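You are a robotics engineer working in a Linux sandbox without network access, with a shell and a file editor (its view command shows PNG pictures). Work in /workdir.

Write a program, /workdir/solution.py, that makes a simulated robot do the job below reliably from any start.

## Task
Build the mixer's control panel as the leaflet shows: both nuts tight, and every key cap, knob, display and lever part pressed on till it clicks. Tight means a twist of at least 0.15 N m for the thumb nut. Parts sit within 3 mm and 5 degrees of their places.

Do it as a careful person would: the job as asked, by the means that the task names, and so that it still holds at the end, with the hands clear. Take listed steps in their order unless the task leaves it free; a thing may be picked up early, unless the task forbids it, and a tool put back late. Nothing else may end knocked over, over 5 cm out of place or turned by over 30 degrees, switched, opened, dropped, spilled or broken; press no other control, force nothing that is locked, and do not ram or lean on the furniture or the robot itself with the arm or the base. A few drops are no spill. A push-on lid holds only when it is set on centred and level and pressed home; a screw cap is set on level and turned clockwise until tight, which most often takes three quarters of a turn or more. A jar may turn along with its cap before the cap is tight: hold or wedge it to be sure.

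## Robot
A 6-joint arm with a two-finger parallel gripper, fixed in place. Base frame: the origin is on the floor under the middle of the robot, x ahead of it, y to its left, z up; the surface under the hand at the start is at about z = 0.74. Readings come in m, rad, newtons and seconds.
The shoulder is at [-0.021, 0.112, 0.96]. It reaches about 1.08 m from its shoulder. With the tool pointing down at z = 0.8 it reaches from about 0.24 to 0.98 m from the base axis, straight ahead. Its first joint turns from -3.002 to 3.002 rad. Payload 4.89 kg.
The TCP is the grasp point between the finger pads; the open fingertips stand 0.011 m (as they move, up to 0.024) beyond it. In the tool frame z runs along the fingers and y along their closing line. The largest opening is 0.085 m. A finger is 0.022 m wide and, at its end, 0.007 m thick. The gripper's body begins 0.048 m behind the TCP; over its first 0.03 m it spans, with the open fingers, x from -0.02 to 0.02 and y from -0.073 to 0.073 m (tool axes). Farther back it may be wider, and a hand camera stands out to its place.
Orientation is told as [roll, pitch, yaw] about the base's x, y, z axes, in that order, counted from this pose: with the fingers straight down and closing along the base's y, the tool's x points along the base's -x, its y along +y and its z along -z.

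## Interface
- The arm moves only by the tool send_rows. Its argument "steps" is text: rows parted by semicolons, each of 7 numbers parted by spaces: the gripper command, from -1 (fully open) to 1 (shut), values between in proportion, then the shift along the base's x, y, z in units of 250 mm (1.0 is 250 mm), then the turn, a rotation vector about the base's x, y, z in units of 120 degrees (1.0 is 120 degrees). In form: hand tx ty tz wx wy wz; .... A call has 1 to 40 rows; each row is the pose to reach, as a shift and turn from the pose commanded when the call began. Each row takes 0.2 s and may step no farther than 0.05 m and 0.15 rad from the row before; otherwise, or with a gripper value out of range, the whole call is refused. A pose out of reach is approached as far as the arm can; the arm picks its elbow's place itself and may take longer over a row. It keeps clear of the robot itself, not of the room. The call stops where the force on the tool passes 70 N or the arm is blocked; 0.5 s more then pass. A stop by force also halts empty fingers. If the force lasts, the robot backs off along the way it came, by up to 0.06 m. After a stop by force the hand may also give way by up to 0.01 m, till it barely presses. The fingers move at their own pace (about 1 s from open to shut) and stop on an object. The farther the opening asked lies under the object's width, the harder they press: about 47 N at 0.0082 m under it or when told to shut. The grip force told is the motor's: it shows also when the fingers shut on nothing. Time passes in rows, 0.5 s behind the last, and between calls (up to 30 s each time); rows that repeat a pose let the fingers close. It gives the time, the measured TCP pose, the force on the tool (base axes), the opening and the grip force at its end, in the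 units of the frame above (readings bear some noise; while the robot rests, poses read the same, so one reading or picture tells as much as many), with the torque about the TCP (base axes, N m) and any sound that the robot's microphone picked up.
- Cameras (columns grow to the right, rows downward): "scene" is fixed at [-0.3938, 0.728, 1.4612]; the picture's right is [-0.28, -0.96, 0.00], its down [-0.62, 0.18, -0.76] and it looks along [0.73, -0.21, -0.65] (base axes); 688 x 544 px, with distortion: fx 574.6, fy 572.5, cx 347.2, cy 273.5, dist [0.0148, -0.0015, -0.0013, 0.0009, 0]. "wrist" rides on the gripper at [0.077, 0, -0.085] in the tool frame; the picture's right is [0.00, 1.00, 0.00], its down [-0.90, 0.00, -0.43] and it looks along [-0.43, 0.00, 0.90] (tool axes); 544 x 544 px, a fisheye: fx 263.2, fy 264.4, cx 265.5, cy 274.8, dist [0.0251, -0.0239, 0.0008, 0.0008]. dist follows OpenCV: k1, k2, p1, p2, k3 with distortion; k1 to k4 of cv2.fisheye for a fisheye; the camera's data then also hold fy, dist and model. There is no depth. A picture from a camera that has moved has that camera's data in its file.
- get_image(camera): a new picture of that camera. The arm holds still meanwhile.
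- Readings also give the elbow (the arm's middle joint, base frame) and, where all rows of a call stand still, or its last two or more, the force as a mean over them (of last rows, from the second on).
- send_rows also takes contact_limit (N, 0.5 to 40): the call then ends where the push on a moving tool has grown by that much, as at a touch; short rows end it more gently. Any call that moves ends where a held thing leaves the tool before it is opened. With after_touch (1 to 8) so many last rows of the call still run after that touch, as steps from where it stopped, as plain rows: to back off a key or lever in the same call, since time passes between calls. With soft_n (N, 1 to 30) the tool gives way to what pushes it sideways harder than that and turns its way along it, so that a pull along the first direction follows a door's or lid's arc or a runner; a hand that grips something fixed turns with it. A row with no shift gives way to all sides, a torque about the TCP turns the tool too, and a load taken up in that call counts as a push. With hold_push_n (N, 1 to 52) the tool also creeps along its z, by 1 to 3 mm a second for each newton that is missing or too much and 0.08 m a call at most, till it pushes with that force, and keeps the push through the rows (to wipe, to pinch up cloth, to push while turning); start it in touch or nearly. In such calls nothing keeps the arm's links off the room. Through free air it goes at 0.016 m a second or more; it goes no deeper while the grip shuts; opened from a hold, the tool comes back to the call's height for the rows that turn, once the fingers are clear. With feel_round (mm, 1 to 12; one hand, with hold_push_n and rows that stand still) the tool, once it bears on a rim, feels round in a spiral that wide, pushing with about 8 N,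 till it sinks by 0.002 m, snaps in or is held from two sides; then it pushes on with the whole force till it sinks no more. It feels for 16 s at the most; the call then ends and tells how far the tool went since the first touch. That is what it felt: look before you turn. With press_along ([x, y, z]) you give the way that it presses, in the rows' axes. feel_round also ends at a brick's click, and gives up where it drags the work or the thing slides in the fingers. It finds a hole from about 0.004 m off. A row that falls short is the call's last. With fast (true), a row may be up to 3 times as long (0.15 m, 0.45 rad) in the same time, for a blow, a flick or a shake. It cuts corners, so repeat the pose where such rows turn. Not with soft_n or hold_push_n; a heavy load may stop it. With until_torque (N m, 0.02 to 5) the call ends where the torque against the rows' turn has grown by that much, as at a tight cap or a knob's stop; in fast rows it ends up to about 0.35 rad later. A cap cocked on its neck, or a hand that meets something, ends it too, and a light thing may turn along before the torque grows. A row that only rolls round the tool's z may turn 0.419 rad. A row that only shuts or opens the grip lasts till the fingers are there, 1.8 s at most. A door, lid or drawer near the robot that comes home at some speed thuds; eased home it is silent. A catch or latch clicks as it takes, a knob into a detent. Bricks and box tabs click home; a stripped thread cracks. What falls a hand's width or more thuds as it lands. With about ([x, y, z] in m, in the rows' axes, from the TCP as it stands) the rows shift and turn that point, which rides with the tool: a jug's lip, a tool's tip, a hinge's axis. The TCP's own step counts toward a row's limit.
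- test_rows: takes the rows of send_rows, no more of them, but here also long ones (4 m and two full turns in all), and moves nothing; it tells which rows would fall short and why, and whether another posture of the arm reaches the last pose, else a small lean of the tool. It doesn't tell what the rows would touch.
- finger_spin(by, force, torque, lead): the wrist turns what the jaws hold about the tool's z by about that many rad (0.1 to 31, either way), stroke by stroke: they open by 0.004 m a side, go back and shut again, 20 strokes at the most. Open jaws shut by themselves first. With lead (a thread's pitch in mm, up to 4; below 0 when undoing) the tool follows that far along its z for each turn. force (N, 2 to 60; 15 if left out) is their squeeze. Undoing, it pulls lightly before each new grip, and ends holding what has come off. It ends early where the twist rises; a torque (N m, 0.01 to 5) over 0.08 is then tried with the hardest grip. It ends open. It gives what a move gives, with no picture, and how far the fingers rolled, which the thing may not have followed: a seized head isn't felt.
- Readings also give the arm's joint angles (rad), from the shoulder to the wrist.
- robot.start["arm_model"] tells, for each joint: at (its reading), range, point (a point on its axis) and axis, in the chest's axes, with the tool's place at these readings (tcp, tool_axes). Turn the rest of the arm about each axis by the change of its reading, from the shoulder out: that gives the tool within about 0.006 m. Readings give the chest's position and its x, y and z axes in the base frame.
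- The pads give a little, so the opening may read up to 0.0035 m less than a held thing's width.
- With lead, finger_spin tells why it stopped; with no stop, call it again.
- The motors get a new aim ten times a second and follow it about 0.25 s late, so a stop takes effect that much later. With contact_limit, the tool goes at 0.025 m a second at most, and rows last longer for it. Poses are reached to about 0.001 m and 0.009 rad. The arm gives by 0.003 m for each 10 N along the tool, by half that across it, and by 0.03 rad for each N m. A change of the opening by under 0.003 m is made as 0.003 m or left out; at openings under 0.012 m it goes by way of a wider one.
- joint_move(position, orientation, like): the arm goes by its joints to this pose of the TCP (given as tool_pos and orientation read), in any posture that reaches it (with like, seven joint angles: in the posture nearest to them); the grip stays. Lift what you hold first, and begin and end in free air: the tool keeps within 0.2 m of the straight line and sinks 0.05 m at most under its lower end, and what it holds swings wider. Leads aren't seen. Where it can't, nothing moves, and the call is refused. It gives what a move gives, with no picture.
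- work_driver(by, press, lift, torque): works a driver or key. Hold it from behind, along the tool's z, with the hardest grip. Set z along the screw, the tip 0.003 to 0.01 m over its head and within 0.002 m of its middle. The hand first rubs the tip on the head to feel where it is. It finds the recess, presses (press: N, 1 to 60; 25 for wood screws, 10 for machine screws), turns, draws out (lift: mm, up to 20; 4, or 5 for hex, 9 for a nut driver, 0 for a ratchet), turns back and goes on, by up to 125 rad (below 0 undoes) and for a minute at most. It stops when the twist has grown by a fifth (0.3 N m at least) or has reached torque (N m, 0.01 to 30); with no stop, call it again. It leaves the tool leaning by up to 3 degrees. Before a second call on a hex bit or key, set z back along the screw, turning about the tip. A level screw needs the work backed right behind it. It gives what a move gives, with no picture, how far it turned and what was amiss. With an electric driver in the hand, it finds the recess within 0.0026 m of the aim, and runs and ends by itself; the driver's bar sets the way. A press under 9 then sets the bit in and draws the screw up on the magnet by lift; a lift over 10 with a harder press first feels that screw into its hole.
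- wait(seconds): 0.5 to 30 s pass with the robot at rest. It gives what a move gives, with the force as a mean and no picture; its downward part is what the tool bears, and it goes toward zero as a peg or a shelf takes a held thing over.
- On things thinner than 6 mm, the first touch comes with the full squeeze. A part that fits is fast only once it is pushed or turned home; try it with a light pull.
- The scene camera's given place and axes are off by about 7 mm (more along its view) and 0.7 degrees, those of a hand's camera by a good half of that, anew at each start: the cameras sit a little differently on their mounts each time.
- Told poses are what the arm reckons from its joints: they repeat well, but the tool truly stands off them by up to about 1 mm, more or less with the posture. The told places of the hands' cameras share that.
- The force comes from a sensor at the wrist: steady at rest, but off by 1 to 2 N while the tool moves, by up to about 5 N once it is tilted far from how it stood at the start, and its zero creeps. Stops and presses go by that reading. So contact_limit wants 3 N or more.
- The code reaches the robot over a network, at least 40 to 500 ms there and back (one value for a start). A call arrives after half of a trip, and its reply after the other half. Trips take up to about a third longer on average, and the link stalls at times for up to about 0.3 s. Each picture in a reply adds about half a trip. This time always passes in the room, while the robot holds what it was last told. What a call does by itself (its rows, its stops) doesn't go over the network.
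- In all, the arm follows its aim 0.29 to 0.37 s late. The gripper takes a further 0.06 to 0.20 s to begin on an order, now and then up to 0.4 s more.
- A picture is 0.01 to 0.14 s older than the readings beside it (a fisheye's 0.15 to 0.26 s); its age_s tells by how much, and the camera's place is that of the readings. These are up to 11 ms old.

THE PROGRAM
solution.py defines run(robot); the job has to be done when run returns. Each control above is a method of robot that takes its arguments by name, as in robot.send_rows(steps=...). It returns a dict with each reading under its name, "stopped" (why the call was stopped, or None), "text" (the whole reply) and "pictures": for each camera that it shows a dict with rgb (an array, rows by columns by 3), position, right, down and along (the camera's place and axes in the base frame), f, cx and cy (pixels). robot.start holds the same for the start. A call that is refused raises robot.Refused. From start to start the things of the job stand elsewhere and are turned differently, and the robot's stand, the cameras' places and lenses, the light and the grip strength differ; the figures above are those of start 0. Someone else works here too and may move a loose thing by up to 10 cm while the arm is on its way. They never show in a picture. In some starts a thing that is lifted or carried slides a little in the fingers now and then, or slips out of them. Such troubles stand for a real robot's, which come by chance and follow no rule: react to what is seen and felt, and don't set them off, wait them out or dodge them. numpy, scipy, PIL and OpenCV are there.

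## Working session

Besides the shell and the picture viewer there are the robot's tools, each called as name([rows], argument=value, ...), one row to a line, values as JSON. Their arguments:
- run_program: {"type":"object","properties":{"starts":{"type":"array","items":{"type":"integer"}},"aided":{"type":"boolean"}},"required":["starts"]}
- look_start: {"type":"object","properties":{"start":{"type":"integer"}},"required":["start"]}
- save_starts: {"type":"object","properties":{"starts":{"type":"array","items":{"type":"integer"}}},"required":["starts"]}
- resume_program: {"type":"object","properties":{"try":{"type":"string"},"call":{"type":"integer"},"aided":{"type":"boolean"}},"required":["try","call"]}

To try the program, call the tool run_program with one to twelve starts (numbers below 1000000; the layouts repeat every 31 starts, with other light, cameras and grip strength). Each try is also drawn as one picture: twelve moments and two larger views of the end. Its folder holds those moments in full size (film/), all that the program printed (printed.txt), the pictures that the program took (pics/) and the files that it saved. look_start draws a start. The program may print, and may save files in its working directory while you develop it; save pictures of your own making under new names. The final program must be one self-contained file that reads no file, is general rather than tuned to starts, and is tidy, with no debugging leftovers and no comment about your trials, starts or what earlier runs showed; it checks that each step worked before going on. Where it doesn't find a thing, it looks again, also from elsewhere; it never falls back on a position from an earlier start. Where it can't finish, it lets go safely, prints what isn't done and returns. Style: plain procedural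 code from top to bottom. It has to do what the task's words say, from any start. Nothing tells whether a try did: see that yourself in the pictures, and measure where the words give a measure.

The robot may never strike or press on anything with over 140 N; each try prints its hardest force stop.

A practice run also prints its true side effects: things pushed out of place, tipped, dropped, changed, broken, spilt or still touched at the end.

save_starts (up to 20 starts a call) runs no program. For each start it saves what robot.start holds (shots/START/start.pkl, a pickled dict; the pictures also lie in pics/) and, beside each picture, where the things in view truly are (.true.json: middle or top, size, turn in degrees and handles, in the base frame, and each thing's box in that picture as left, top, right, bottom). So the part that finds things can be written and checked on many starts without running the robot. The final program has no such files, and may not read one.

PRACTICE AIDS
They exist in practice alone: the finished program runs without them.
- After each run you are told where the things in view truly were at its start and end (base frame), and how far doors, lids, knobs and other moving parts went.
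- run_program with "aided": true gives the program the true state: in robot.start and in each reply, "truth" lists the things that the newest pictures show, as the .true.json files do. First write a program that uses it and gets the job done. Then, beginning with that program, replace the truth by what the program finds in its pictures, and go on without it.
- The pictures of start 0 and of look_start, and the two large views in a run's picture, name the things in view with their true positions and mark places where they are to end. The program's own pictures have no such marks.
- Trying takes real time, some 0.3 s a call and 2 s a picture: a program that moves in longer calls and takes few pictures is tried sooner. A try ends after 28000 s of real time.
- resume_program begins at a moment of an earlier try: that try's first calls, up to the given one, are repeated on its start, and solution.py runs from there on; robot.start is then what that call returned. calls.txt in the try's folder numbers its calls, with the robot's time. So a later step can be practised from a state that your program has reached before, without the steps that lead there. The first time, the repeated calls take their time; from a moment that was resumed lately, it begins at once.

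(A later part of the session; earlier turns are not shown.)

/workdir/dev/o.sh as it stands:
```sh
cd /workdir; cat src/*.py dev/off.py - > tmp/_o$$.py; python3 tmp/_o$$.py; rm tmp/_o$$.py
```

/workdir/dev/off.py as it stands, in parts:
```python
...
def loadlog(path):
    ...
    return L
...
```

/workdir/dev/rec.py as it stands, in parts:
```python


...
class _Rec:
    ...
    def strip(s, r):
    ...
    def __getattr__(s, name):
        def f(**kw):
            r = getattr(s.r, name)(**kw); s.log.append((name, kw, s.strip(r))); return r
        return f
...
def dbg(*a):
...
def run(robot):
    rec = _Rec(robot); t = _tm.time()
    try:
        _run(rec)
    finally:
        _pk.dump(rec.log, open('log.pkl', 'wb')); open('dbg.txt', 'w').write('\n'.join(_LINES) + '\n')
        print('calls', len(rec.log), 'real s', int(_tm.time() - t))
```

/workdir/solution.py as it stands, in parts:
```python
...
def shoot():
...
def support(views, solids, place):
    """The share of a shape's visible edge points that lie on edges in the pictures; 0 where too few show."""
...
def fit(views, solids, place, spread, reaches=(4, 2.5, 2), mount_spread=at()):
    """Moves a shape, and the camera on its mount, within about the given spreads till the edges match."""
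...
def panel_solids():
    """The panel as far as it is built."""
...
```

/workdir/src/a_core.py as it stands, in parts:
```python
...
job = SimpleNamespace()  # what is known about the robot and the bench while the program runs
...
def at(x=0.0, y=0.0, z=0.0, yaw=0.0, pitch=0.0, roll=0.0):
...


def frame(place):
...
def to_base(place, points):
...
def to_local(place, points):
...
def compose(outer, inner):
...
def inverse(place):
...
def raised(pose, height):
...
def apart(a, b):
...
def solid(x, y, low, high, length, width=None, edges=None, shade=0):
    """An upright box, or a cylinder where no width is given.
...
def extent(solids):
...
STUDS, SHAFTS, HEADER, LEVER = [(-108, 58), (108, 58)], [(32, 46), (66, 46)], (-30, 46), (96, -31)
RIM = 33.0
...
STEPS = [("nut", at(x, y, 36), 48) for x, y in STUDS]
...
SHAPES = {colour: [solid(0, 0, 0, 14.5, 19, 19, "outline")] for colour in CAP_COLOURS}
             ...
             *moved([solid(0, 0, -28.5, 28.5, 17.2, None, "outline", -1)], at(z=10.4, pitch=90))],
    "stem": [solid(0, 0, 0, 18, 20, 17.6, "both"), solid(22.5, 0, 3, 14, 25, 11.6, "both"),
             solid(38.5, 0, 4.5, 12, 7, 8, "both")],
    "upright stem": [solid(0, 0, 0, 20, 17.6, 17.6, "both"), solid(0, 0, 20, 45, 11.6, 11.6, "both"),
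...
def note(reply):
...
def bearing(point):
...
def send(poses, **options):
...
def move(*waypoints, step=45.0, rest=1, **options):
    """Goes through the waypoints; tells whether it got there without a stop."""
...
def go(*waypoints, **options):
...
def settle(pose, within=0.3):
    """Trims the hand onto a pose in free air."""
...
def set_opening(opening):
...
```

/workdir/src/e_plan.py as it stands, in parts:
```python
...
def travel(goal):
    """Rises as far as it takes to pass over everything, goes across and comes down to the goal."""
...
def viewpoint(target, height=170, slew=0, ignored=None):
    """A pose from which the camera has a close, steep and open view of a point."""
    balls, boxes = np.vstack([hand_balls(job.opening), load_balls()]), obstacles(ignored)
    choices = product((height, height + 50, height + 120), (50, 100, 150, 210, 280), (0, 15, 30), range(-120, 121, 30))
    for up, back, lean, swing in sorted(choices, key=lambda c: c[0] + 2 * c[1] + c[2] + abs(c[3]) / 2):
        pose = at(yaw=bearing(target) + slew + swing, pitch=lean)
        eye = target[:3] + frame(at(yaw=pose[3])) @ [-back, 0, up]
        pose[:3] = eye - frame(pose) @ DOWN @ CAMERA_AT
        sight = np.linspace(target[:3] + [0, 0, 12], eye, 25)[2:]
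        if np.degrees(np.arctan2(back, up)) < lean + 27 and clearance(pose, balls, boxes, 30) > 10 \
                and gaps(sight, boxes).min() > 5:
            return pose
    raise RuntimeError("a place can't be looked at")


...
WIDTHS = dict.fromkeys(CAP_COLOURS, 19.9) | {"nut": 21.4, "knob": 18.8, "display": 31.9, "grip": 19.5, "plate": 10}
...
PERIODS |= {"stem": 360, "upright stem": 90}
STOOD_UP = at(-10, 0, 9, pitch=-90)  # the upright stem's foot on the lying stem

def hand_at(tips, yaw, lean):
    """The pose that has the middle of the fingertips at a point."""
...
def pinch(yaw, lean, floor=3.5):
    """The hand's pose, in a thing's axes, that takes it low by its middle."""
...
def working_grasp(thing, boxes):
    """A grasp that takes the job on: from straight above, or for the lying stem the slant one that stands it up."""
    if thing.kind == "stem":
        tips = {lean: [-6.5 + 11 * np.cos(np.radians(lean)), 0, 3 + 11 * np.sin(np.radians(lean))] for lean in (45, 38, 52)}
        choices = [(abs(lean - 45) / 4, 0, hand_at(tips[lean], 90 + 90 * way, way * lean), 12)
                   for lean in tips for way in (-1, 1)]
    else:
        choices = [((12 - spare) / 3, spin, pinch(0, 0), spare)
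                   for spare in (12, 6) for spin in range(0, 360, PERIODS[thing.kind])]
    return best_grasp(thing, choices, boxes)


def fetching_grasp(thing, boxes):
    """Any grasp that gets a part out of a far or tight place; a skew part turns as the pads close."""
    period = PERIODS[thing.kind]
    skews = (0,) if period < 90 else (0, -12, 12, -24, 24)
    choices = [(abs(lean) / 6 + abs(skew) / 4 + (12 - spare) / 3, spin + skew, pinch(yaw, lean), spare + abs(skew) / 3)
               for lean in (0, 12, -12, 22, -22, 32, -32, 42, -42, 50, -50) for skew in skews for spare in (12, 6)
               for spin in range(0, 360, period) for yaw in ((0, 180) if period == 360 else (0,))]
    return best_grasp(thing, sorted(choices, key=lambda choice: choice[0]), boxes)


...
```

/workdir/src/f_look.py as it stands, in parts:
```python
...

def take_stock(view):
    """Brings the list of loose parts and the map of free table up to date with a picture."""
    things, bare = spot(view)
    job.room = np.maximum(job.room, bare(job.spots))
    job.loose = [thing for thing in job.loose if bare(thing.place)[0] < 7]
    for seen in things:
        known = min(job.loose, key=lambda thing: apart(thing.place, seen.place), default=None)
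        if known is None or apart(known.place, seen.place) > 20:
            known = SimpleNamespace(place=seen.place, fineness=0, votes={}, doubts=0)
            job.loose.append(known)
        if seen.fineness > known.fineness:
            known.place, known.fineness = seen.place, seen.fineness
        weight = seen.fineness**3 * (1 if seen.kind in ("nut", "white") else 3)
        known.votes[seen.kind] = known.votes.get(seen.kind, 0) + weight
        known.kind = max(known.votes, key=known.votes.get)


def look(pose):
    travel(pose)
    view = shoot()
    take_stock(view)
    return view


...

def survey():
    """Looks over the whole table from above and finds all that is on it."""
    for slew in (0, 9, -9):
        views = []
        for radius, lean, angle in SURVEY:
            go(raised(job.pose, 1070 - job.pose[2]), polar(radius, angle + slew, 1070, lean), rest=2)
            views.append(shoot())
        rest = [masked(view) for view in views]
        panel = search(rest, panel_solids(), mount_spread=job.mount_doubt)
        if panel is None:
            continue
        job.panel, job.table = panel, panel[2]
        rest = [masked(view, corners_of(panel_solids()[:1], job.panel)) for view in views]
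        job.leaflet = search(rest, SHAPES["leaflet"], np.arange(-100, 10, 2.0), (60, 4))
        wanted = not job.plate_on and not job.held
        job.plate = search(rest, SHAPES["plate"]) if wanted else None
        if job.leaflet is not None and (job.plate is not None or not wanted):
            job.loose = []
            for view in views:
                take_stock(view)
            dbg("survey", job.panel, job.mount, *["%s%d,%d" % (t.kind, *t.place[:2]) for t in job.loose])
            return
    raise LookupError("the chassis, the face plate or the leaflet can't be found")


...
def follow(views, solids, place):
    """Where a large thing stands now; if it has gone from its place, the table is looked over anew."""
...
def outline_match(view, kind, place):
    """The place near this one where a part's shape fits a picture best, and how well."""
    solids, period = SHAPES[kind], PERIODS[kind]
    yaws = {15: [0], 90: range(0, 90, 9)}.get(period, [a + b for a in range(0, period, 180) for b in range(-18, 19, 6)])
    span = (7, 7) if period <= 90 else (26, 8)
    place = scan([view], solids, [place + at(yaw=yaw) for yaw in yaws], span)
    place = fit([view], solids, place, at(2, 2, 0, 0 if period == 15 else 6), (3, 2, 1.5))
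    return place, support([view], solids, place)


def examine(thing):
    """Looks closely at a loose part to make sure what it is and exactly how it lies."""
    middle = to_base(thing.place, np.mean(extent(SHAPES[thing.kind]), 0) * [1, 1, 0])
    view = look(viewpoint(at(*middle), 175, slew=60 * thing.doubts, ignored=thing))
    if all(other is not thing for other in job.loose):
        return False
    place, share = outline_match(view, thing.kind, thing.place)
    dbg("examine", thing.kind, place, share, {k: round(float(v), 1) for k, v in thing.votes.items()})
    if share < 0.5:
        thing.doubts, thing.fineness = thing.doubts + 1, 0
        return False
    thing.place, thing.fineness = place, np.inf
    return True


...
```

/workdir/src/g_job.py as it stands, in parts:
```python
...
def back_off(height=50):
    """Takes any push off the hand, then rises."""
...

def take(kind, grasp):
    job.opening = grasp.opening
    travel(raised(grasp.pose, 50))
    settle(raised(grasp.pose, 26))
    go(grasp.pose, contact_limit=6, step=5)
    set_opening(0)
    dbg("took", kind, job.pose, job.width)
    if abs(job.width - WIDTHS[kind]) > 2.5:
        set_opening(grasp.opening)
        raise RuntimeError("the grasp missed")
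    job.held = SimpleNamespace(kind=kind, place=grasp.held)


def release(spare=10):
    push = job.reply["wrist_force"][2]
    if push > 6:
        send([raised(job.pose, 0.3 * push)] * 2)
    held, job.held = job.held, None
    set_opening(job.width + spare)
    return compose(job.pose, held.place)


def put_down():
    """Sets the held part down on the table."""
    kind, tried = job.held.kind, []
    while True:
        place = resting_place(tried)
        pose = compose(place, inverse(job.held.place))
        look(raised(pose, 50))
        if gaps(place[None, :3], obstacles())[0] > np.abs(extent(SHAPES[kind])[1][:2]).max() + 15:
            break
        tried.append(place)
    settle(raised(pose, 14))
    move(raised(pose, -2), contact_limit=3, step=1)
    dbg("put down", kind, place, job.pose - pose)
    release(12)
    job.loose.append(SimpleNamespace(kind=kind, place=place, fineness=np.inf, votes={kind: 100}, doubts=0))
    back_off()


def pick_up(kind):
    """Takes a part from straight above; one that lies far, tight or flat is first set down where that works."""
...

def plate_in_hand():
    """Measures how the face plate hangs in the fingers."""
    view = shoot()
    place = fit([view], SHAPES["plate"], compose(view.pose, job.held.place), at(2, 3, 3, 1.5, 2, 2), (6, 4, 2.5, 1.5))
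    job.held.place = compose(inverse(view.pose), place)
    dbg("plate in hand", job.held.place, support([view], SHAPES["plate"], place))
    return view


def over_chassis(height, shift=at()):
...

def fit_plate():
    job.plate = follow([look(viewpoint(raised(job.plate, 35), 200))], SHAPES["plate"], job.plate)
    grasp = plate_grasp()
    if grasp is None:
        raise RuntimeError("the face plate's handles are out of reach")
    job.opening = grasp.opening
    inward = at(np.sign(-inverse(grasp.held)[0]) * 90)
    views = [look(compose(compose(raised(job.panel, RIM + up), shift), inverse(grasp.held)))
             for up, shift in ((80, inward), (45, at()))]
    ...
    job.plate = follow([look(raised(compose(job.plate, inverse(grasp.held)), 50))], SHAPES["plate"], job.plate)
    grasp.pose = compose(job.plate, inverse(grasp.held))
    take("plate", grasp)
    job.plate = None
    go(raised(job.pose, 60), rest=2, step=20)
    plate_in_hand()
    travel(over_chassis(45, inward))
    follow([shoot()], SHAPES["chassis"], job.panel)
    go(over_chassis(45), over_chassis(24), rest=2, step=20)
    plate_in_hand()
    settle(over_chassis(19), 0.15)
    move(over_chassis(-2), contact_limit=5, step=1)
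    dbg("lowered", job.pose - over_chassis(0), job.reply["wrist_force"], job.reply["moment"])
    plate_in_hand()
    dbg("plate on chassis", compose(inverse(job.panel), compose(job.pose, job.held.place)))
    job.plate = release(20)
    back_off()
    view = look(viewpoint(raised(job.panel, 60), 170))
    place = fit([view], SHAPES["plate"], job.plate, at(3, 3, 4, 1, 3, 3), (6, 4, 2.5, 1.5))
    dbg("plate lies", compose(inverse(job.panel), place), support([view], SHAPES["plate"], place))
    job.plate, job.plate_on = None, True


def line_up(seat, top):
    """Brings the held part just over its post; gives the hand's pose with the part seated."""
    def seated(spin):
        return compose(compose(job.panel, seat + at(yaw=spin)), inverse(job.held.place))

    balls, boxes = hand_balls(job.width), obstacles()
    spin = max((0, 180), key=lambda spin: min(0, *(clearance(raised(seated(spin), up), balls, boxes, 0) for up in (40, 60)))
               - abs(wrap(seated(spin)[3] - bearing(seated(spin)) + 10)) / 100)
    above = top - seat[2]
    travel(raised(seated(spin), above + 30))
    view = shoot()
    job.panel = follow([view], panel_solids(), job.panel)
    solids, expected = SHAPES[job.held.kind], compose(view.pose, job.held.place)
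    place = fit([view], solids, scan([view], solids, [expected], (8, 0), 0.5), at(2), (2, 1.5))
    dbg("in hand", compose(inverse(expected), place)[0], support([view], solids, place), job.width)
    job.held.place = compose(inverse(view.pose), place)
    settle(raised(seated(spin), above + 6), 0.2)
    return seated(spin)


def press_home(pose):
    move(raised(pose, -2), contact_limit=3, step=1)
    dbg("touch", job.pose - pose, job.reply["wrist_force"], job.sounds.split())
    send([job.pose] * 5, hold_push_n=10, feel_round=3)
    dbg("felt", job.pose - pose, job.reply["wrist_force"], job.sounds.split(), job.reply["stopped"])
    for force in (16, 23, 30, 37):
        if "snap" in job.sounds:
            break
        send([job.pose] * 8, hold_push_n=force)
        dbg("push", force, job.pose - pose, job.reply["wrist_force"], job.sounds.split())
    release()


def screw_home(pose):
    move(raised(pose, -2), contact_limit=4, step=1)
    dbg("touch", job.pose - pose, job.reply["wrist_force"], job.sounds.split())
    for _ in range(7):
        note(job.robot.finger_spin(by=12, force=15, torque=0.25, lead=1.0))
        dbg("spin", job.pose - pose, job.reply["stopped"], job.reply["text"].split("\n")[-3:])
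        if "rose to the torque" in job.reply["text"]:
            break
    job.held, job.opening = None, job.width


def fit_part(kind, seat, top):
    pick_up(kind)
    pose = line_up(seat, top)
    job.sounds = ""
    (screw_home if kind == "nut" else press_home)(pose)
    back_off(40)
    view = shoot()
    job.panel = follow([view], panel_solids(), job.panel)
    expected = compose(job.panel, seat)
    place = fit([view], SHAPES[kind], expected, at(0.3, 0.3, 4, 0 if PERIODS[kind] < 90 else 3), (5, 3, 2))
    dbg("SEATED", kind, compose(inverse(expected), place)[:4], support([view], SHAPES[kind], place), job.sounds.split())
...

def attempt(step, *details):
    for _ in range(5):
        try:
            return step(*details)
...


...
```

View /workdir/runs/015_start0/film.png

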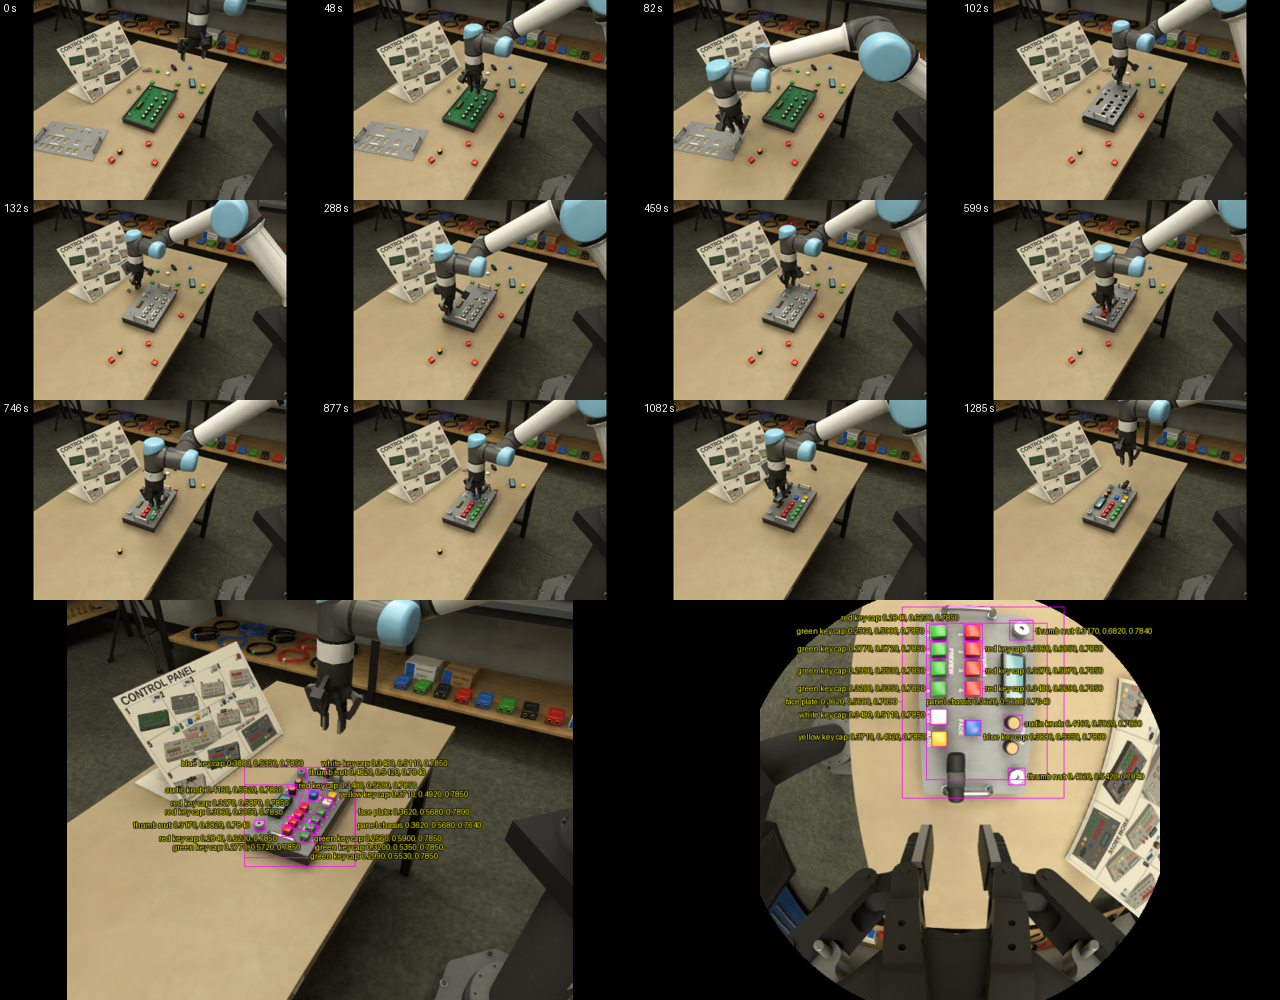

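```bash
cd /workdir; cut -c1-210 runs/015_start0/dbg.txt | grep -v -E "follow|took" | sed 's/, /,/g' | awk 'NR<52 || /knob|display|stem|grip|put down|TROUBLE|SEATED|push/'
```

```text
[14] search [0.89,362.5,569.82,739.41,-40.07] [0.4,357.87,564.2,736.47,139.94]
[14] search [0.99,611.59,690.34,739.41,-48.26] [0.43,555.24,833.28,739.41,-70.45]
[14] search [0.87,269.45,949.1,739.41,-117.42] [0.45,269.31,949.21,739.41,62.72]
[14] survey [362.5,569.82,739.41,-40.07,-0.0,0.0] [-2.11,-0.2,2.37,-0.0,-0.15,-0.11] nut525,654 nut542,599 green568,514 stem699,513 green674,454 white460,409 white631,402 green512,378 grip682,346 disp
[22] calibrated [362.14,569.46,739.64,-40.08,-0.0,0.0] [-1.87,-0.44,2.33,-0.05,-0.08,-0.15] 0.94
[35] plate in hand [-16.81,129.63,-32.83,-89.37,0.9,-0.35] 0.93
[39] plate in hand [-18.54,129.23,-34.58,-88.59,1.61,-0.5] 0.94
[44] lowered [0.34,-0.14,0.61,0.0,-0.17,-0.02] [0.1,0.1,-2.8] [-0.22,-0.39,0.0]
[45] plate in hand [-18.51,129.23,-34.3,-88.59,1.51,-0.51] 0.97
[45] plate on chassis [0.36,0.04,33.9,0.01,-0.08,-0.18]
[49] plate lies [0.51,0.19,33.62,0.01,-0.01,-0.18] 0.91
[51] examine nut [541.06,599.97,739.64,97.13,-0.0,0.0] 0.94 {'nut': 5.1}
[60] in hand 0.29 0.92 21.3
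[63] touch [-0.14,-0.06,11.26,0.18,-0.17,-0.11] [-0.1,0.9,0.3] []
[64] spin [-0.04,0.14,9.16,-147.75,0.11,0.57] None ['chest axes: [[1.0,0.0,0.0],[0.0,1.0,0.0],[0.0,0.0,1.0]]','fingers rolled: 12.008','strokes: 5']
[65] spin [-0.24,0.14,8.46,-115.26,0.69,0.57] None ['chest axes: [[1.0,0.0,0.0],[0.0,1.0,0.0],[0.0,0.0,1.0]]','fingers rolled: 12.008','strokes: 5']
[66] spin [-0.04,-0.06,6.96,-82.26,1.6,0.63] None ['chest axes: [[1.0,0.0,0.0],[0.0,1.0,0.0],[0.0,0.0,1.0]]','fingers rolled: 12.008','strokes: 6']
[67] spin [-0.04,-0.26,6.26,-79.56,1.38,0.8] the twist at the wrist rose to the torque asked for ['fingers rolled: 6.144','strokes: 5','stopped: the twist at the wrist rose to the torque asked for']
[69] SEATED nut [0.11,0.32,-0.5,0.0] 0.96 []
[71] examine nut [524.57,654.82,739.64,-180.0,-0.0,0.0] 0.96 {'knob': 0.0,'nut': 6.8}
[81] in hand -0.42 0.8 21.6
[86] touch [-0.32,-0.33,6.76,-0.3,0.23,0.4] [-0.1,0.1,0.0] []
[87] spin [-0.32,-0.13,5.56,32.59,0.8,-0.52] None ['chest axes: [[1.0,0.0,0.0],[0.0,1.0,0.0],[0.0,0.0,1.0]]','fingers rolled: 12.008','strokes: 5']
[88] spin [-0.72,0.17,4.16,65.18,0.92,-1.72] None ['chest axes: [[1.0,0.0,0.0],[0.0,1.0,0.0],[0.0,0.0,1.0]]','fingers rolled: 12.008','strokes: 6']
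[89] spin [-0.82,0.37,2.36,97.68,-0.11,-2.18] None ['chest axes: [[1.0,0.0,0.0],[0.0,1.0,0.0],[0.0,0.0,1.0]]','fingers rolled: 12.008','strokes: 6']
[90] spin [-0.72,0.47,2.06,9.89,1.89,-0.4] the twist at the wrist rose to the torque asked for ['fingers rolled: 2.374','strokes: 3','stopped: the twist at the wrist rose to the torque asked for']
[92] SEATED nut [-0.06,-0.26,0.81,0.0] 0.9 []
[94] examine red [270.45,447.19,739.64,30.14,-0.0,0.0] 1.0 {'red': 24.0}
[100] in hand 0.62 1.0 19.9
[105] touch [-0.25,0.61,1.36,-0.21,0.11,-0.11] [-0.7,0.6,0.7] []
[106] felt [-1.35,-0.49,1.16,0.02,-0.11,-1.2] [-0.1,0.7,1.5] [] stopped in row 5: it sank and bears again,or is held from two sides; the commanded pose is now the measured one
[107] push 16 [-1.45,0.01,-0.04,0.02,-0.11,-1.09] [-2.3,-2.0,15.8] ['snap']
[111] SEATED red [2.12,0.01,3.88,-0.24] 0.95 ['snap']
[113] examine red [56.1,632.84,739.64,43.24,-0.0,0.0] 1.0 {'red': 10.2}
[119] in hand 0.57 0.92 19.9
[124] touch [-0.13,0.47,2.06,-0.36,-0.17,-0.29] [-0.3,1.1,0.7] []
[125] felt [-0.43,0.57,0.96,-0.41,-0.06,-0.11] [0.0,0.9,0.6] ['snap'] stopped in row 5: it sank and bears again,or is held from two sides; the commanded pose is now the measured one
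[128] SEATED red [2.68,-0.01,5.18,-0.83] 0.97 ['snap']
[130] examine red [150.55,635.08,739.64,87.01,-0.0,0.0] 0.89 {'red': 16.0}
[140] in hand 0.85 0.83 19.9
[145] touch [-0.06,-0.07,5.46,0.18,0.4,0.11] [-0.2,0.6,0.0] []
[146] felt [-1.26,0.63,1.86,0.06,-0.52,-0.52] [0.8,0.2,0.5] [] stopped in row 5: it sank and bears again,or is held from two sides; the commanded pose is now the measured one
[147] push 16 [-0.66,0.43,0.56,-0.05,-0.4,-0.52] [-2.1,-2.9,15.3] ['snap']
[151] SEATED red [2.29,0.08,4.32,-0.13] 0.92 ['snap']
[153] examine red [112.24,790.49,739.64,124.05,-0.0,0.0] 1.0 {'red': 17.8,'stem': 0.1}
[163] in hand 0.38 1.0 19.9
[166] touch [-0.12,0.92,5.06,-0.17,0.17,0.11] [-0.7,0.9,0.3] []
[167] felt [-1.12,1.32,-0.34,-0.17,-0.0,0.0] [-0.2,1.3,0.6] ['snap'] stopped in row 5: it sank and bears again,or is held from two sides; the commanded pose is now the measured one
[170] SEATED red [2.04,0.07,3.84,-0.36] 0.97 ['snap']
[172] examine green [414.83,281.2,739.64,12.3,-0.0,0.0] 1.0 {'green': 11.1}
[178] in hand -0.16 1.0 19.9
[185] push 16 [-0.7,0.69,0.26,-0.19,-0.8,-0.0] [-2.5,-6.3,16.8] ['snap']
[189] SEATED green [2.21,-0.05,3.77,0.09] 0.95 ['snap']
[210] SEATED green [2.85,0.03,5.26,0.16] 0.92 ['snap']
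[227] SEATED green [2.65,-0.05,4.57,0.07] 0.92 ['snap']
[246] push 16 [-0.83,0.89,0.16,-0.32,-0.69,-0.52] [-2.9,-3.3,16.7] ['snap']
[250] SEATED green [2.7,0.05,5.24,-0.03] 0.95 ['snap']
[265] push 16 [0.5,-0.97,-0.04,0.11,-0.4,0.8] [-3.3,-2.4,16.2] ['snap']
[269] SEATED blue [-0.0,0.21,0.59,0.08] 0.84 ['snap']
[283] push 16 [0.05,0.45,0.66,-0.2,-0.69,0.29] [-4.0,-5.3,14.7] ['snap']
[287] SEATED white [1.78,0.11,4.11,-0.89] 0.89 ['snap']
[303] push 16 [0.26,-1.64,-0.34,-0.74,-0.8,0.92] [-3.4,-2.1,16.8] ['snap']
[307] SEATED yellow [-0.16,-0.22,0.61,0.09] 0.95 ['snap']
[309] examine knob [460.43,409.53,739.64,90.0,-0.0,0.0] 1.0 {'knob': 29.7,'white': 0.3}
[318] push 16 [0.08,-0.13,0.36,0.12,0.11,0.52] [-3.1,-1.8,15.1] ['snap']
[322] SEATED knob [-0.66,0.23,2.19,0.0] 1.0 ['snap']
[324] examine knob [657.16,344.1,739.64,90.0,-0.0,0.0] 0.37 {'knob': 0.4}
[326] examine knob [142.69,753.73,739.64,63.43,-0.0,0.0] 1.0 {'knob': 26.7}
[343] push 16 [0.81,-0.7,0.46,-0.14,-0.17,1.2] [-2.9,-0.2,16.9] []
[344] push 23 [0.41,-0.5,-0.34,-0.2,-0.11,0.92] [-4.8,-3.8,21.4] ['snap']
[348] SEATED knob [-0.72,0.09,2.03,0.0] 1.0 ['snap']
[350] examine display [498.66,297.81,739.64,162.97,-0.0,0.0] 1.0 {'display': 23.3}
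[368] push 16 [0.92,-0.06,2.66,0.0,0.11,-0.52] [-2.3,0.6,16.7] []
[369] push 23 [0.82,0.04,2.56,-0.06,0.23,-0.63] [-3.2,-1.2,21.1] []
[370] push 30 [0.52,0.14,1.96,-0.06,0.23,-0.4] [-3.3,-1.4,28.1] ['snap']
[374] SEATED display [0.23,0.54,2.35,-0.14] 0.98 ['snap']
[376] examine stem [697.5,498.72,739.64,79.3,-0.0,0.0] 0.69 {'stem': 12.8}
[388] put down stem [624.89,508.44,739.64,-18.0,0.0,0.0] [-0.59,0.36,-0.24,0.18,-0.11,0.0]
[392] examine stem [624.43,508.58,739.64,-18.29,-0.0,0.0] 0.74 {'stem': 109.6}
[404] put down upright stem [642.29,488.42,739.64,40.0,0.0,0.0] [-0.08,-0.12,2.44,-0.17,0.09,-0.09]
[408] examine upright stem [641.21,486.6,739.64,39.18,-0.0,0.0] 0.87 {'upright stem': 100.0,'nut': 3.1}
[422] push 16 [0.95,0.06,0.26,0.2,0.23,0.52] [-3.5,-2.4,17.0] []
[423] push 23 [1.05,-0.04,0.16,0.2,0.23,0.63] [-4.3,-3.3,21.5] []
[424] push 30 [1.15,-0.24,-0.84,0.2,0.23,0.52] [-5.5,-4.3,29.0] ['snap']
[428] SEATED upright stem [-1.46,0.28,3.06,1.32] 0.77 ['snap']
[430] examine grip [682.02,346.88,739.64,5.26,-0.0,0.0] 0.65 {'display': 4.9,'grip': 26.5}
[446] push 16 [0.97,-1.79,1.46,-0.58,-0.63,0.63] [-8.6,8.0,15.6] []
[447] push 23 [0.97,-1.79,1.16,-0.46,-0.69,0.69] [-10.1,6.9,22.1] []
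[448] push 30 [0.77,-1.69,0.06,-0.58,-0.69,0.63] [-14.1,6.5,29.3] ['snap']
[452] SEATED grip [-0.05,0.71,0.59,-0.19] 0.63 ['snap']
```

```bash
cd /workdir; ls -l --time-style=full-iso runs/013*/log.pkl runs/013*/film.png | awk '{print $7,$9}'; ls runs/015_start0; du -sh runs/015_start0; dev/o.sh <<'E'
L=loadlog('runs/015_start0'); import collections
T=collections.defaultdict(lambda:[0,0.]); last=0
for n,kw,r in L[1:]:
    k=n+' '+' '.join(x for x in kw if x not in('steps',)); t=r.get('time')
    if t is None: 
        T[k][0]+=1; continue
    T[k][0]+=1; T[k][1]+=t-last; last=t
for k,v in T.items(): print(k,v[0],round(v[1]))
E
sed -n 92,130p runs/015_start0/calls.txt | tr '\n' ';'
```

```text
00:00:00.000000000 runs/013_start42/film.png
02:04:16.000732602 runs/013_start42/log.pkl
00:00:00.000000000 runs/013_start43/film.png
02:04:39.451835566 runs/013_start43/log.pkl
00:00:00.000000000 runs/013_start49/film.png
02:04:16.887402677 runs/013_start49/log.pkl
00:00:00.000000000 runs/013_start50/film.png
02:04:13.371834466 runs/013_start50/log.pkl
00:00:00.000000000 runs/013_start56/film.png
02:04:34.678012761 runs/013_start56/log.pkl
00:00:00.000000000 runs/013_start57/film.png
02:04:15.323834548 runs/013_start57/log.pkl
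calls.txt
dbg.txt
film
film.png
log.pkl
pics
printed.txt
solution.py
69M	runs/015_start0
send_rows  288 658
get_image camera 79 0
send_rows contact_limit 43 136
finger_spin by force torque lead 8 355
send_rows hold_push_n feel_round 16 89
send_rows hold_push_n 19 46
92 531.0 s get_image;93 535.7 s send_rows;94 535.9 s get_image;95 539.2 s send_rows;96 542.5 s send_rows;97 544.5 s send_rows;98 545.9 s send_rows;99 550.8 s send_rows;100 551.0 s get_image;101 552.4 s send_rows;102 553.7 s send_rows;103 554.9 s send_rows;104 556.2 s send_rows;105 559.7 s send_rows;106 565.2 s send_rows;107 567.7 s send_rows;108 568.9 s send_rows;109 571.2 s send_rows;110 572.6 s send_rows;111 572.8 s get_image;112 576.5 s send_rows;113 576.7 s get_image;114 580.3 s send_rows;115 583.3 s send_rows;116 585.3 s send_rows;117 587.0 s send_rows;118 590.2 s send_rows;119 590.5 s get_image;120 591.9 s send_rows;121 593.2 s send_rows;122 594.4 s send_rows;123 595.6 s send_rows;124 599.0 s send_rows;125 600.8 s send_rows;126 602.6 s send_rows;127 604.1 s send_rows;128 604.3 s get_image;129 608.2 s send_rows;130 608.4 s get_image;
```

```bash
cd /workdir; dev/o.sh <<'E'
L=loadlog('runs/015_start0'); job.sounds=''
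def seq(a,b):
    for i in range(a,b):
        n,kw,r=L[i]
        if 'tool_pos' not in r: continue
        p0=job.pose.copy(); note(r)
        if n=='send_rows':
            row=np.array(kw['steps'].split(';')[-1].split(),float); d=row[1:4]*250; w=row[4:]*120
            got=Rotation.from_matrix(frame(job.pose)@frame(p0).T).as_rotvec(degrees=True)
            print(i,len(kw['steps'].split(';')),'ask',d.round(1),w.round(1),'err',(job.pose[:3]-p0[:3]-d).round(1),(got-w).round(1),[k for k in kw if k!='steps'])
note(L[99][2]); seq(100,106); note(L[138][2]); seq(139,146); note(L[154][2]); seq(155,167)
E
```

```text
101 2 ask [  0.1  -1.2 -23.7] [ 0.2 -0.1 -0.3] err [-0.5 -0.8  0.3] [ 0.2  0.  -0.2] []
102 2 ask [ 0.5  0.8 -0.3] [-0.2 -0.   0.2] err [-0.1  0.4 -0.7] [ 0.2  0.  -0.2] []
103 2 ask [ 0.1 -0.4  0.7] [-0.2 -0.   0.2] err [0.9 0.1 0.3] [-0.4  0.2  0.3] []
104 2 ask [-0.9 -0.1 -0.3] [ 0.4 -0.2 -0.3] err [-0.6 -0.4  0.4] [ 0.2  0.  -0.2] []
105 16 ask [  0.6   0.4 -14.2] [-0.2 -0.   0.2] err [-0.2  0.6  3.4] [ 0.2  0.  -0.2] ['contact_limit']
139 13 ask [176.1 -46.5  22.1] [-0.2  0.1 53.2] err [ 0.2  0.2 -0.1] [-0.1 -0.3 -0.3] []
141 2 ask [  0.5  -0.6 -23.9] [0.  0.3 0.3] err [0.5 0.1 0.2] [ 0.1 -0.3  0.2] []
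142 2 ask [-0.5 -0.1 -0.2] [-0.1  0.3 -0.2] err [ 0.1  0.2 -0. ] [-0.3  0.5  0.2] []
143 2 ask [-0.1 -0.2  0. ] [ 0.3 -0.5 -0.2] err [0.  0.1 0.1] [ 0.1 -0.2 -0.3] []
144 2 ask [-0.  -0.1 -0.1] [-0.1  0.2  0.3] err [ 0.   0.1 -0. ] [ 0.1 -0.2  0.2] []
145 15 ask [ -0.   -0.1 -13.8] [-0.1  0.2 -0.2] err [-0.1 -0.1  7.5] [0.2 0.4 0.2] ['contact_limit']
155 2 ask [ -0.7   0.2 -23.2] [-0.1  0.2  0.1] err [-0.3  0.   0.3] [-0.  -0.2 -0.1] []
156 2 ask [ 0.3 -0.  -0.3] [0.  0.2 0.1] err [-0.3  0.   0.4] [-0.  -0.2 -0.1] []
157 2 ask [ 0.3 -0.  -0.4] [0.  0.2 0.1] err [-0.2 -0.1 -0.8] [ 0.2  0.4 -0.2] []
158 2 ask [0.2 0.1 0.8] [-0.2 -0.4  0.2] err [ 0.8 -0.1  0.4] [-0.  -0.2  0.3] []
159 7 ask [ -0.8   0.1 -26.4] [ 0.   0.2 -0.3] err [-0.2  0.4 -0.4] [-0.  -0.2 -0.2] ['contact_limit']
160 3 ask [0. 0. 0.] [0. 0. 0.] err [0.1 0.  0.1] [0. 0. 0.] []
161 3 ask [ 0.  0. 50.] [-0.  0. -0.] err [-0.1 -0.4  0.1] [-0.2  0.2 -0. ] []
162 14 ask [ 236.2 -220.5   23. ] [ 0.2  0.  16.2] err [-0.1 -0.2 -0.4] [ 0.1  0.1 -0.1] []
164 2 ask [  0.6  -0.2 -23.6] [-0.1 -0.1  0.2] err [-0.   0.   0.5] [-0.1 -0.2  0.2] []
165 2 ask [ 0.  -0.  -0.5] [ 0.1  0.2 -0.2] err [-0.   0.1 -0.4] [-0.1 -0.1  0.2] []
166 15 ask [  0.   -0.1 -13.4] [ 0.1  0.1 -0.2] err [-0.1  0.9  7.1] [ 0.   0.2 -0.2] ['contact_limit']
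```

```bash
cd /workdir; python3 - <<'E'
def sub(p,*pairs):
    p='/workdir/'+p; s=open(p).read()
    for a,b in pairs:
        assert a in s,(p,a); s=s.replace(a,b,1)
    open(p,'w').write(s)
def span(p,a,b,new):
    p='/workdir/'+p; s=open(p).read(); i=s.index(a); j=s.index(b,i) if b else len(s); open(p,'w').write(s[:i]+new+s[j:])
open('/workdir/dev/ed.py','w').write('''def sub(p,*pairs):
    p='/workdir/'+p; s=open(p).read()
    for a,b in pairs:
        assert a in s,(p,a); s=s.replace(a,b,1)
    open(p,'w').write(s)
def span(p,a,b,new):
    p='/workdir/'+p; s=open(p).read(); i=s.index(a); j=s.index(b,i) if b else len(s); open(p,'w').write(s[:i]+new+s[j:])
''')
sub('src/a_core.py',('''[solid(0, 0, 0, 18, 20, 17.6, "both"), solid(22.5, 0, 3, 14, 25, 11.6, "both"),
             solid(38.5, 0, 4.5, 12, 7, 8, "both")]''','''[solid(-16, 0, 0, 18, 20, 17.6, "both"), solid(6.5, 0, 3, 14, 25, 11.6, "both"),
             solid(22.5, 0, 4.5, 12, 7, 8, "both")]'''))
sub('src/e_plan.py',('at(-10, 0, 9, pitch=-90)','at(-26, 0, 9, pitch=-90)'),('[-6.5 + 11','[-22.5 + 11'),
 ('''    choices = [(abs(lean) / 6 + abs(skew) / 4 + (12 - spare) / 3, spin + skew, pinch(yaw, lean), spare + abs(skew) / 3)
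''','''    head = at(-16 if thing.kind == "stem" else 0)
    choices = [(abs(lean) / 6 + abs(skew) / 4 + (12 - spare) / 3, spin + skew, head + pinch(yaw, lean), spare + abs(skew) / 3)
'''),('skews = (0,) if period < 90 else (0, -12, 12, -24, 24)','skews = (0, -12, 12, -24, 24) if period == 90 else (0,)'),
 ('''    raise RuntimeError("a place can't be looked at")''','''    return None'''),
 ('''"""A pose from which the camera has a close, steep and open view of a point."""''','''"""A pose from which the camera has a close, steep and open view of a point, if there is one."""'''))
sub('src/f_look.py',('''    for seen in things:
        known = min(job.loose, key=lambda thing: apart(thing.place, seen.place), default=None)
        if known is None or apart(known.place, seen.place) > 20:
''','''    for seen in things:
        if apart(seen.place, job.shoulder) > 1170 or not -25 < bearing(seen.place) < 110:
            continue
        known = min(job.loose, key=lambda thing: apart(thing.place, seen.place), default=None)
        if known is None or not (apart(known.place, seen.place) < 20 or covers(known, seen.place)):
'''),('''def take_stock(''','''def covers(thing, place):
    return (np.abs(to_local(thing.place, place[:3])[:2]) < extent(SHAPES[thing.kind])[1][:2] + 5).all()


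def take_stock('''),('''def look(pose):
''','''def look(pose):
    if pose is None:
        raise RuntimeError("a place can't be looked at")
'''),('else (26, 8)','else (12, 8)'),
('''    middle = to_base(thing.place, np.mean(extent(SHAPES[thing.kind]), 0) * [1, 1, 0])
    view = look(viewpoint(at(*middle), 175, slew=60 * thing.doubts, ignored=thing))
''','''    pose = viewpoint(thing.place, 175, slew=(0, 70, -70)[thing.doubts], ignored=thing)
    if pose is None:
        thing.doubts += 1
        return False
    view = look(pose)
'''),('''    thing.place, thing.fineness = place, np.inf
''','''    thing.place, thing.fineness = place, np.inf
    job.loose = [other for other in job.loose if other is thing or not covers(thing, other.place)]
'''))
span('src/g_job.py','def take(','def release(','''def take(kind, grasp):
    job.opening = grasp.opening
    travel(raised(grasp.pose, 50))
    go(raised(grasp.pose, 24))
    go(grasp.pose, contact_limit=6, step=5)
    set_opening(0)
    dbg("took", kind, job.pose - grasp.pose, job.width)
    if abs(job.width - WIDTHS[kind]) > 2.5:
        set_opening(grasp.opening)
        raise RuntimeError("the grasp missed")
    shift = to_local(grasp.pose, job.pose[:3])
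    job.held = SimpleNamespace(kind=kind, place=grasp.held - at(shift[0], 0, shift[2]))


''')
sub('src/g_job.py',('    settle(raised(pose, 14))\n','    go(raised(pose, 14))\n'))
span('src/g_job.py','    go(over_chassis(45), over_chassis(24)','def line_up','''    go(over_chassis(45), over_chassis(24), rest=2, step=20)
    plate_in_hand()
    seated = any(lower_plate(nudge) for nudge in NUDGES)
    job.plate = release(20)
    back_off()
    view = look(viewpoint(raised(job.panel, 60), 170))
    job.plate = fit([view], SHAPES["plate"], job.plate, at(3, 3, 4, 1, 3, 3), (6, 4, 2.5, 1.5))
    dbg("plate lies", compose(inverse(job.panel), job.plate), support([view], SHAPES["plate"], job.plate))
    if not (seated and is_seated(job.plate) and support([view], SHAPES["plate"], job.plate) > 0.6):
        raise RuntimeError("the face plate doesn't lie on the chassis's rim")
    job.plate, job.plate_on = None, True


''')
sub('src/g_job.py',('def fit_plate():','''def is_seated(plate):
    """Whether the face plate is down on the rim at both studs."""
    misses = to_local(job.panel, to_base(plate, [[*stud, 0] for stud in STUDS])) - [[*stud, RIM] for stud in STUDS]
    return np.abs(misses).max() < 3.5


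def lower_plate(nudge):
    """Lowers the face plate over the studs, and lifts it again if it catches on one."""
    if job.pose[2] < over_chassis(17)[2]:
        go(raised(job.pose, over_chassis(23)[2] - job.pose[2]), rest=2, step=5)
        plate_in_hand()
    settle(over_chassis(19, nudge), 0.2)
    move(over_chassis(-2, nudge), contact_limit=5, step=1)
    dbg("lowered", job.pose - over_chassis(0), job.reply["wrist_force"], job.reply["moment"])
    plate_in_hand()
    dbg("plate on chassis", compose(inverse(job.panel), compose(job.pose, job.held.place)))
    return is_seated(compose(job.pose, job.held.place))


def fit_plate():'''),('''def plate_in_hand():''','''NUDGES = [at(), at(), at(y=0.8), at(y=-0.8), at(0.8), at(-0.8), at(yaw=0.4), at(yaw=-0.4),
          *(at(x, y) for x in (-1.1, 1.1) for y in (-1.1, 1.1))]


def plate_in_hand():'''))
span('src/g_job.py','    dbg("in hand"','def attempt(','''    dbg("in hand", compose(inverse(expected), place)[0], support([view], solids, place), job.width)
    if apart(place, expected) > 2 or support([view], solids, place) < 0.45:
        raise RuntimeError("the part has slid in the fingers")
    job.held.place = compose(inverse(view.pose), place)
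    go(raised(seated(spin), above + 6))
    return seated(spin)


def set_on(pose, above):
    """Lowers the held part till it bears, and feels for the way on if it stands on top of its post."""
    job.sounds = ""
    move(raised(pose, -2), contact_limit=3, step=1)
    dbg("touch", job.pose - pose, job.reply["wrist_force"], job.sounds.split())
    if job.pose[2] - pose[2] > above - 3:
        send([job.pose] * 5, hold_push_n=10, feel_round=3)
        dbg("felt", job.pose - pose, job.reply["wrist_force"], job.sounds.split(), job.reply["stopped"])
    if job.pose[2] - pose[2] > above - 1.5 and not clicked():
        raise RuntimeError("the part doesn't go onto its post")


def clicked():
    return job.sounds.rfind("snap") > job.sounds.rfind("pop")


def push(forces):
    for force in forces:
        if not clicked():
            send([job.pose] * 8, hold_push_n=force)
            dbg("push", force, job.pose, job.reply["wrist_force"], job.sounds.split())


def press_home(kind, seat):
    """Pushes the part on till it clicks: in the grip, and then from above with shut fingertips."""
    push((16, 24, 31))
    release()
    if not clicked():
        back_off(40)
        job.opening = 0
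        top = hand_at(to_base(job.panel, seat[:3] + [0, 0, extent(SHAPES[kind])[1][2]]), job.pose[3], 0)
        go(raised(top, 40), raised(top, 12), rest=5)
        move(raised(top, -2), contact_limit=4, step=1)
        push((30, 40, 50))


def screw_home():
    """Spins the nut down; tells whether it came tight."""
    job.held = None
    for _ in range(7):
        note(job.robot.finger_spin(by=12, force=15, torque=0.25, lead=1.0))
        dbg("spin", job.pose, job.reply["stopped"], job.reply["text"].split("\\n")[-3:-1], job.sounds.split())
        job.opening = job.width
        if "rose to the torque" in job.reply["text"]:
            return True
    return False


def fit_part(kind, seat, top):
    pick_up(kind)
    set_on(line_up(seat, top), top - seat[2])
    if kind == "nut":
        fast = screw_home()
    else:
        press_home(kind, seat)
        fast = clicked()
    back_off(40)
    view = shoot()
    job.panel = follow([view], panel_solids(), job.panel)
    expected = compose(job.panel, seat)
    place = fit([view], SHAPES[kind], expected, at(z=4), (5, 3, 2))
    dbg("SEATED", kind, fast, place[2] - expected[2], support([view], SHAPES[kind], place), job.sounds.split())
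    if not fast:
        raise RuntimeError("the part isn't fast")
    job.fitted.append((kind, seat))


''')
span('src/g_job.py','    survey()\n    attempt(calibrate)',None,'''    try:
        survey()
        attempt(calibrate)
        attempt(fit_plate)
        for step in STEPS:
            attempt(fit_part, *step)
    except (LookupError, RuntimeError) as trouble:
        print("Stopped:", trouble, len(job.fitted))
    back_off(80)
''')
sub('dev/rec.py',("r = getattr(s.r, name)(**kw); s.log.append((name, kw, s.strip(r))); return r","t = _tm.time(); r = getattr(s.r, name)(**kw); s.log.append((name, kw, {**s.strip(r), 'real': _tm.time() - t})); return r"),
 ("int(_tm.time() - t))","int(_tm.time() - t), 'in calls', int(sum(e[2].get('real', 0) for e in rec.log)))"))
E
cat src/*.py dev/rec.py > solution.py; python3 -c "import ast;ast.parse(open('/workdir/solution.py').read())"
```

```text
(no output)
```

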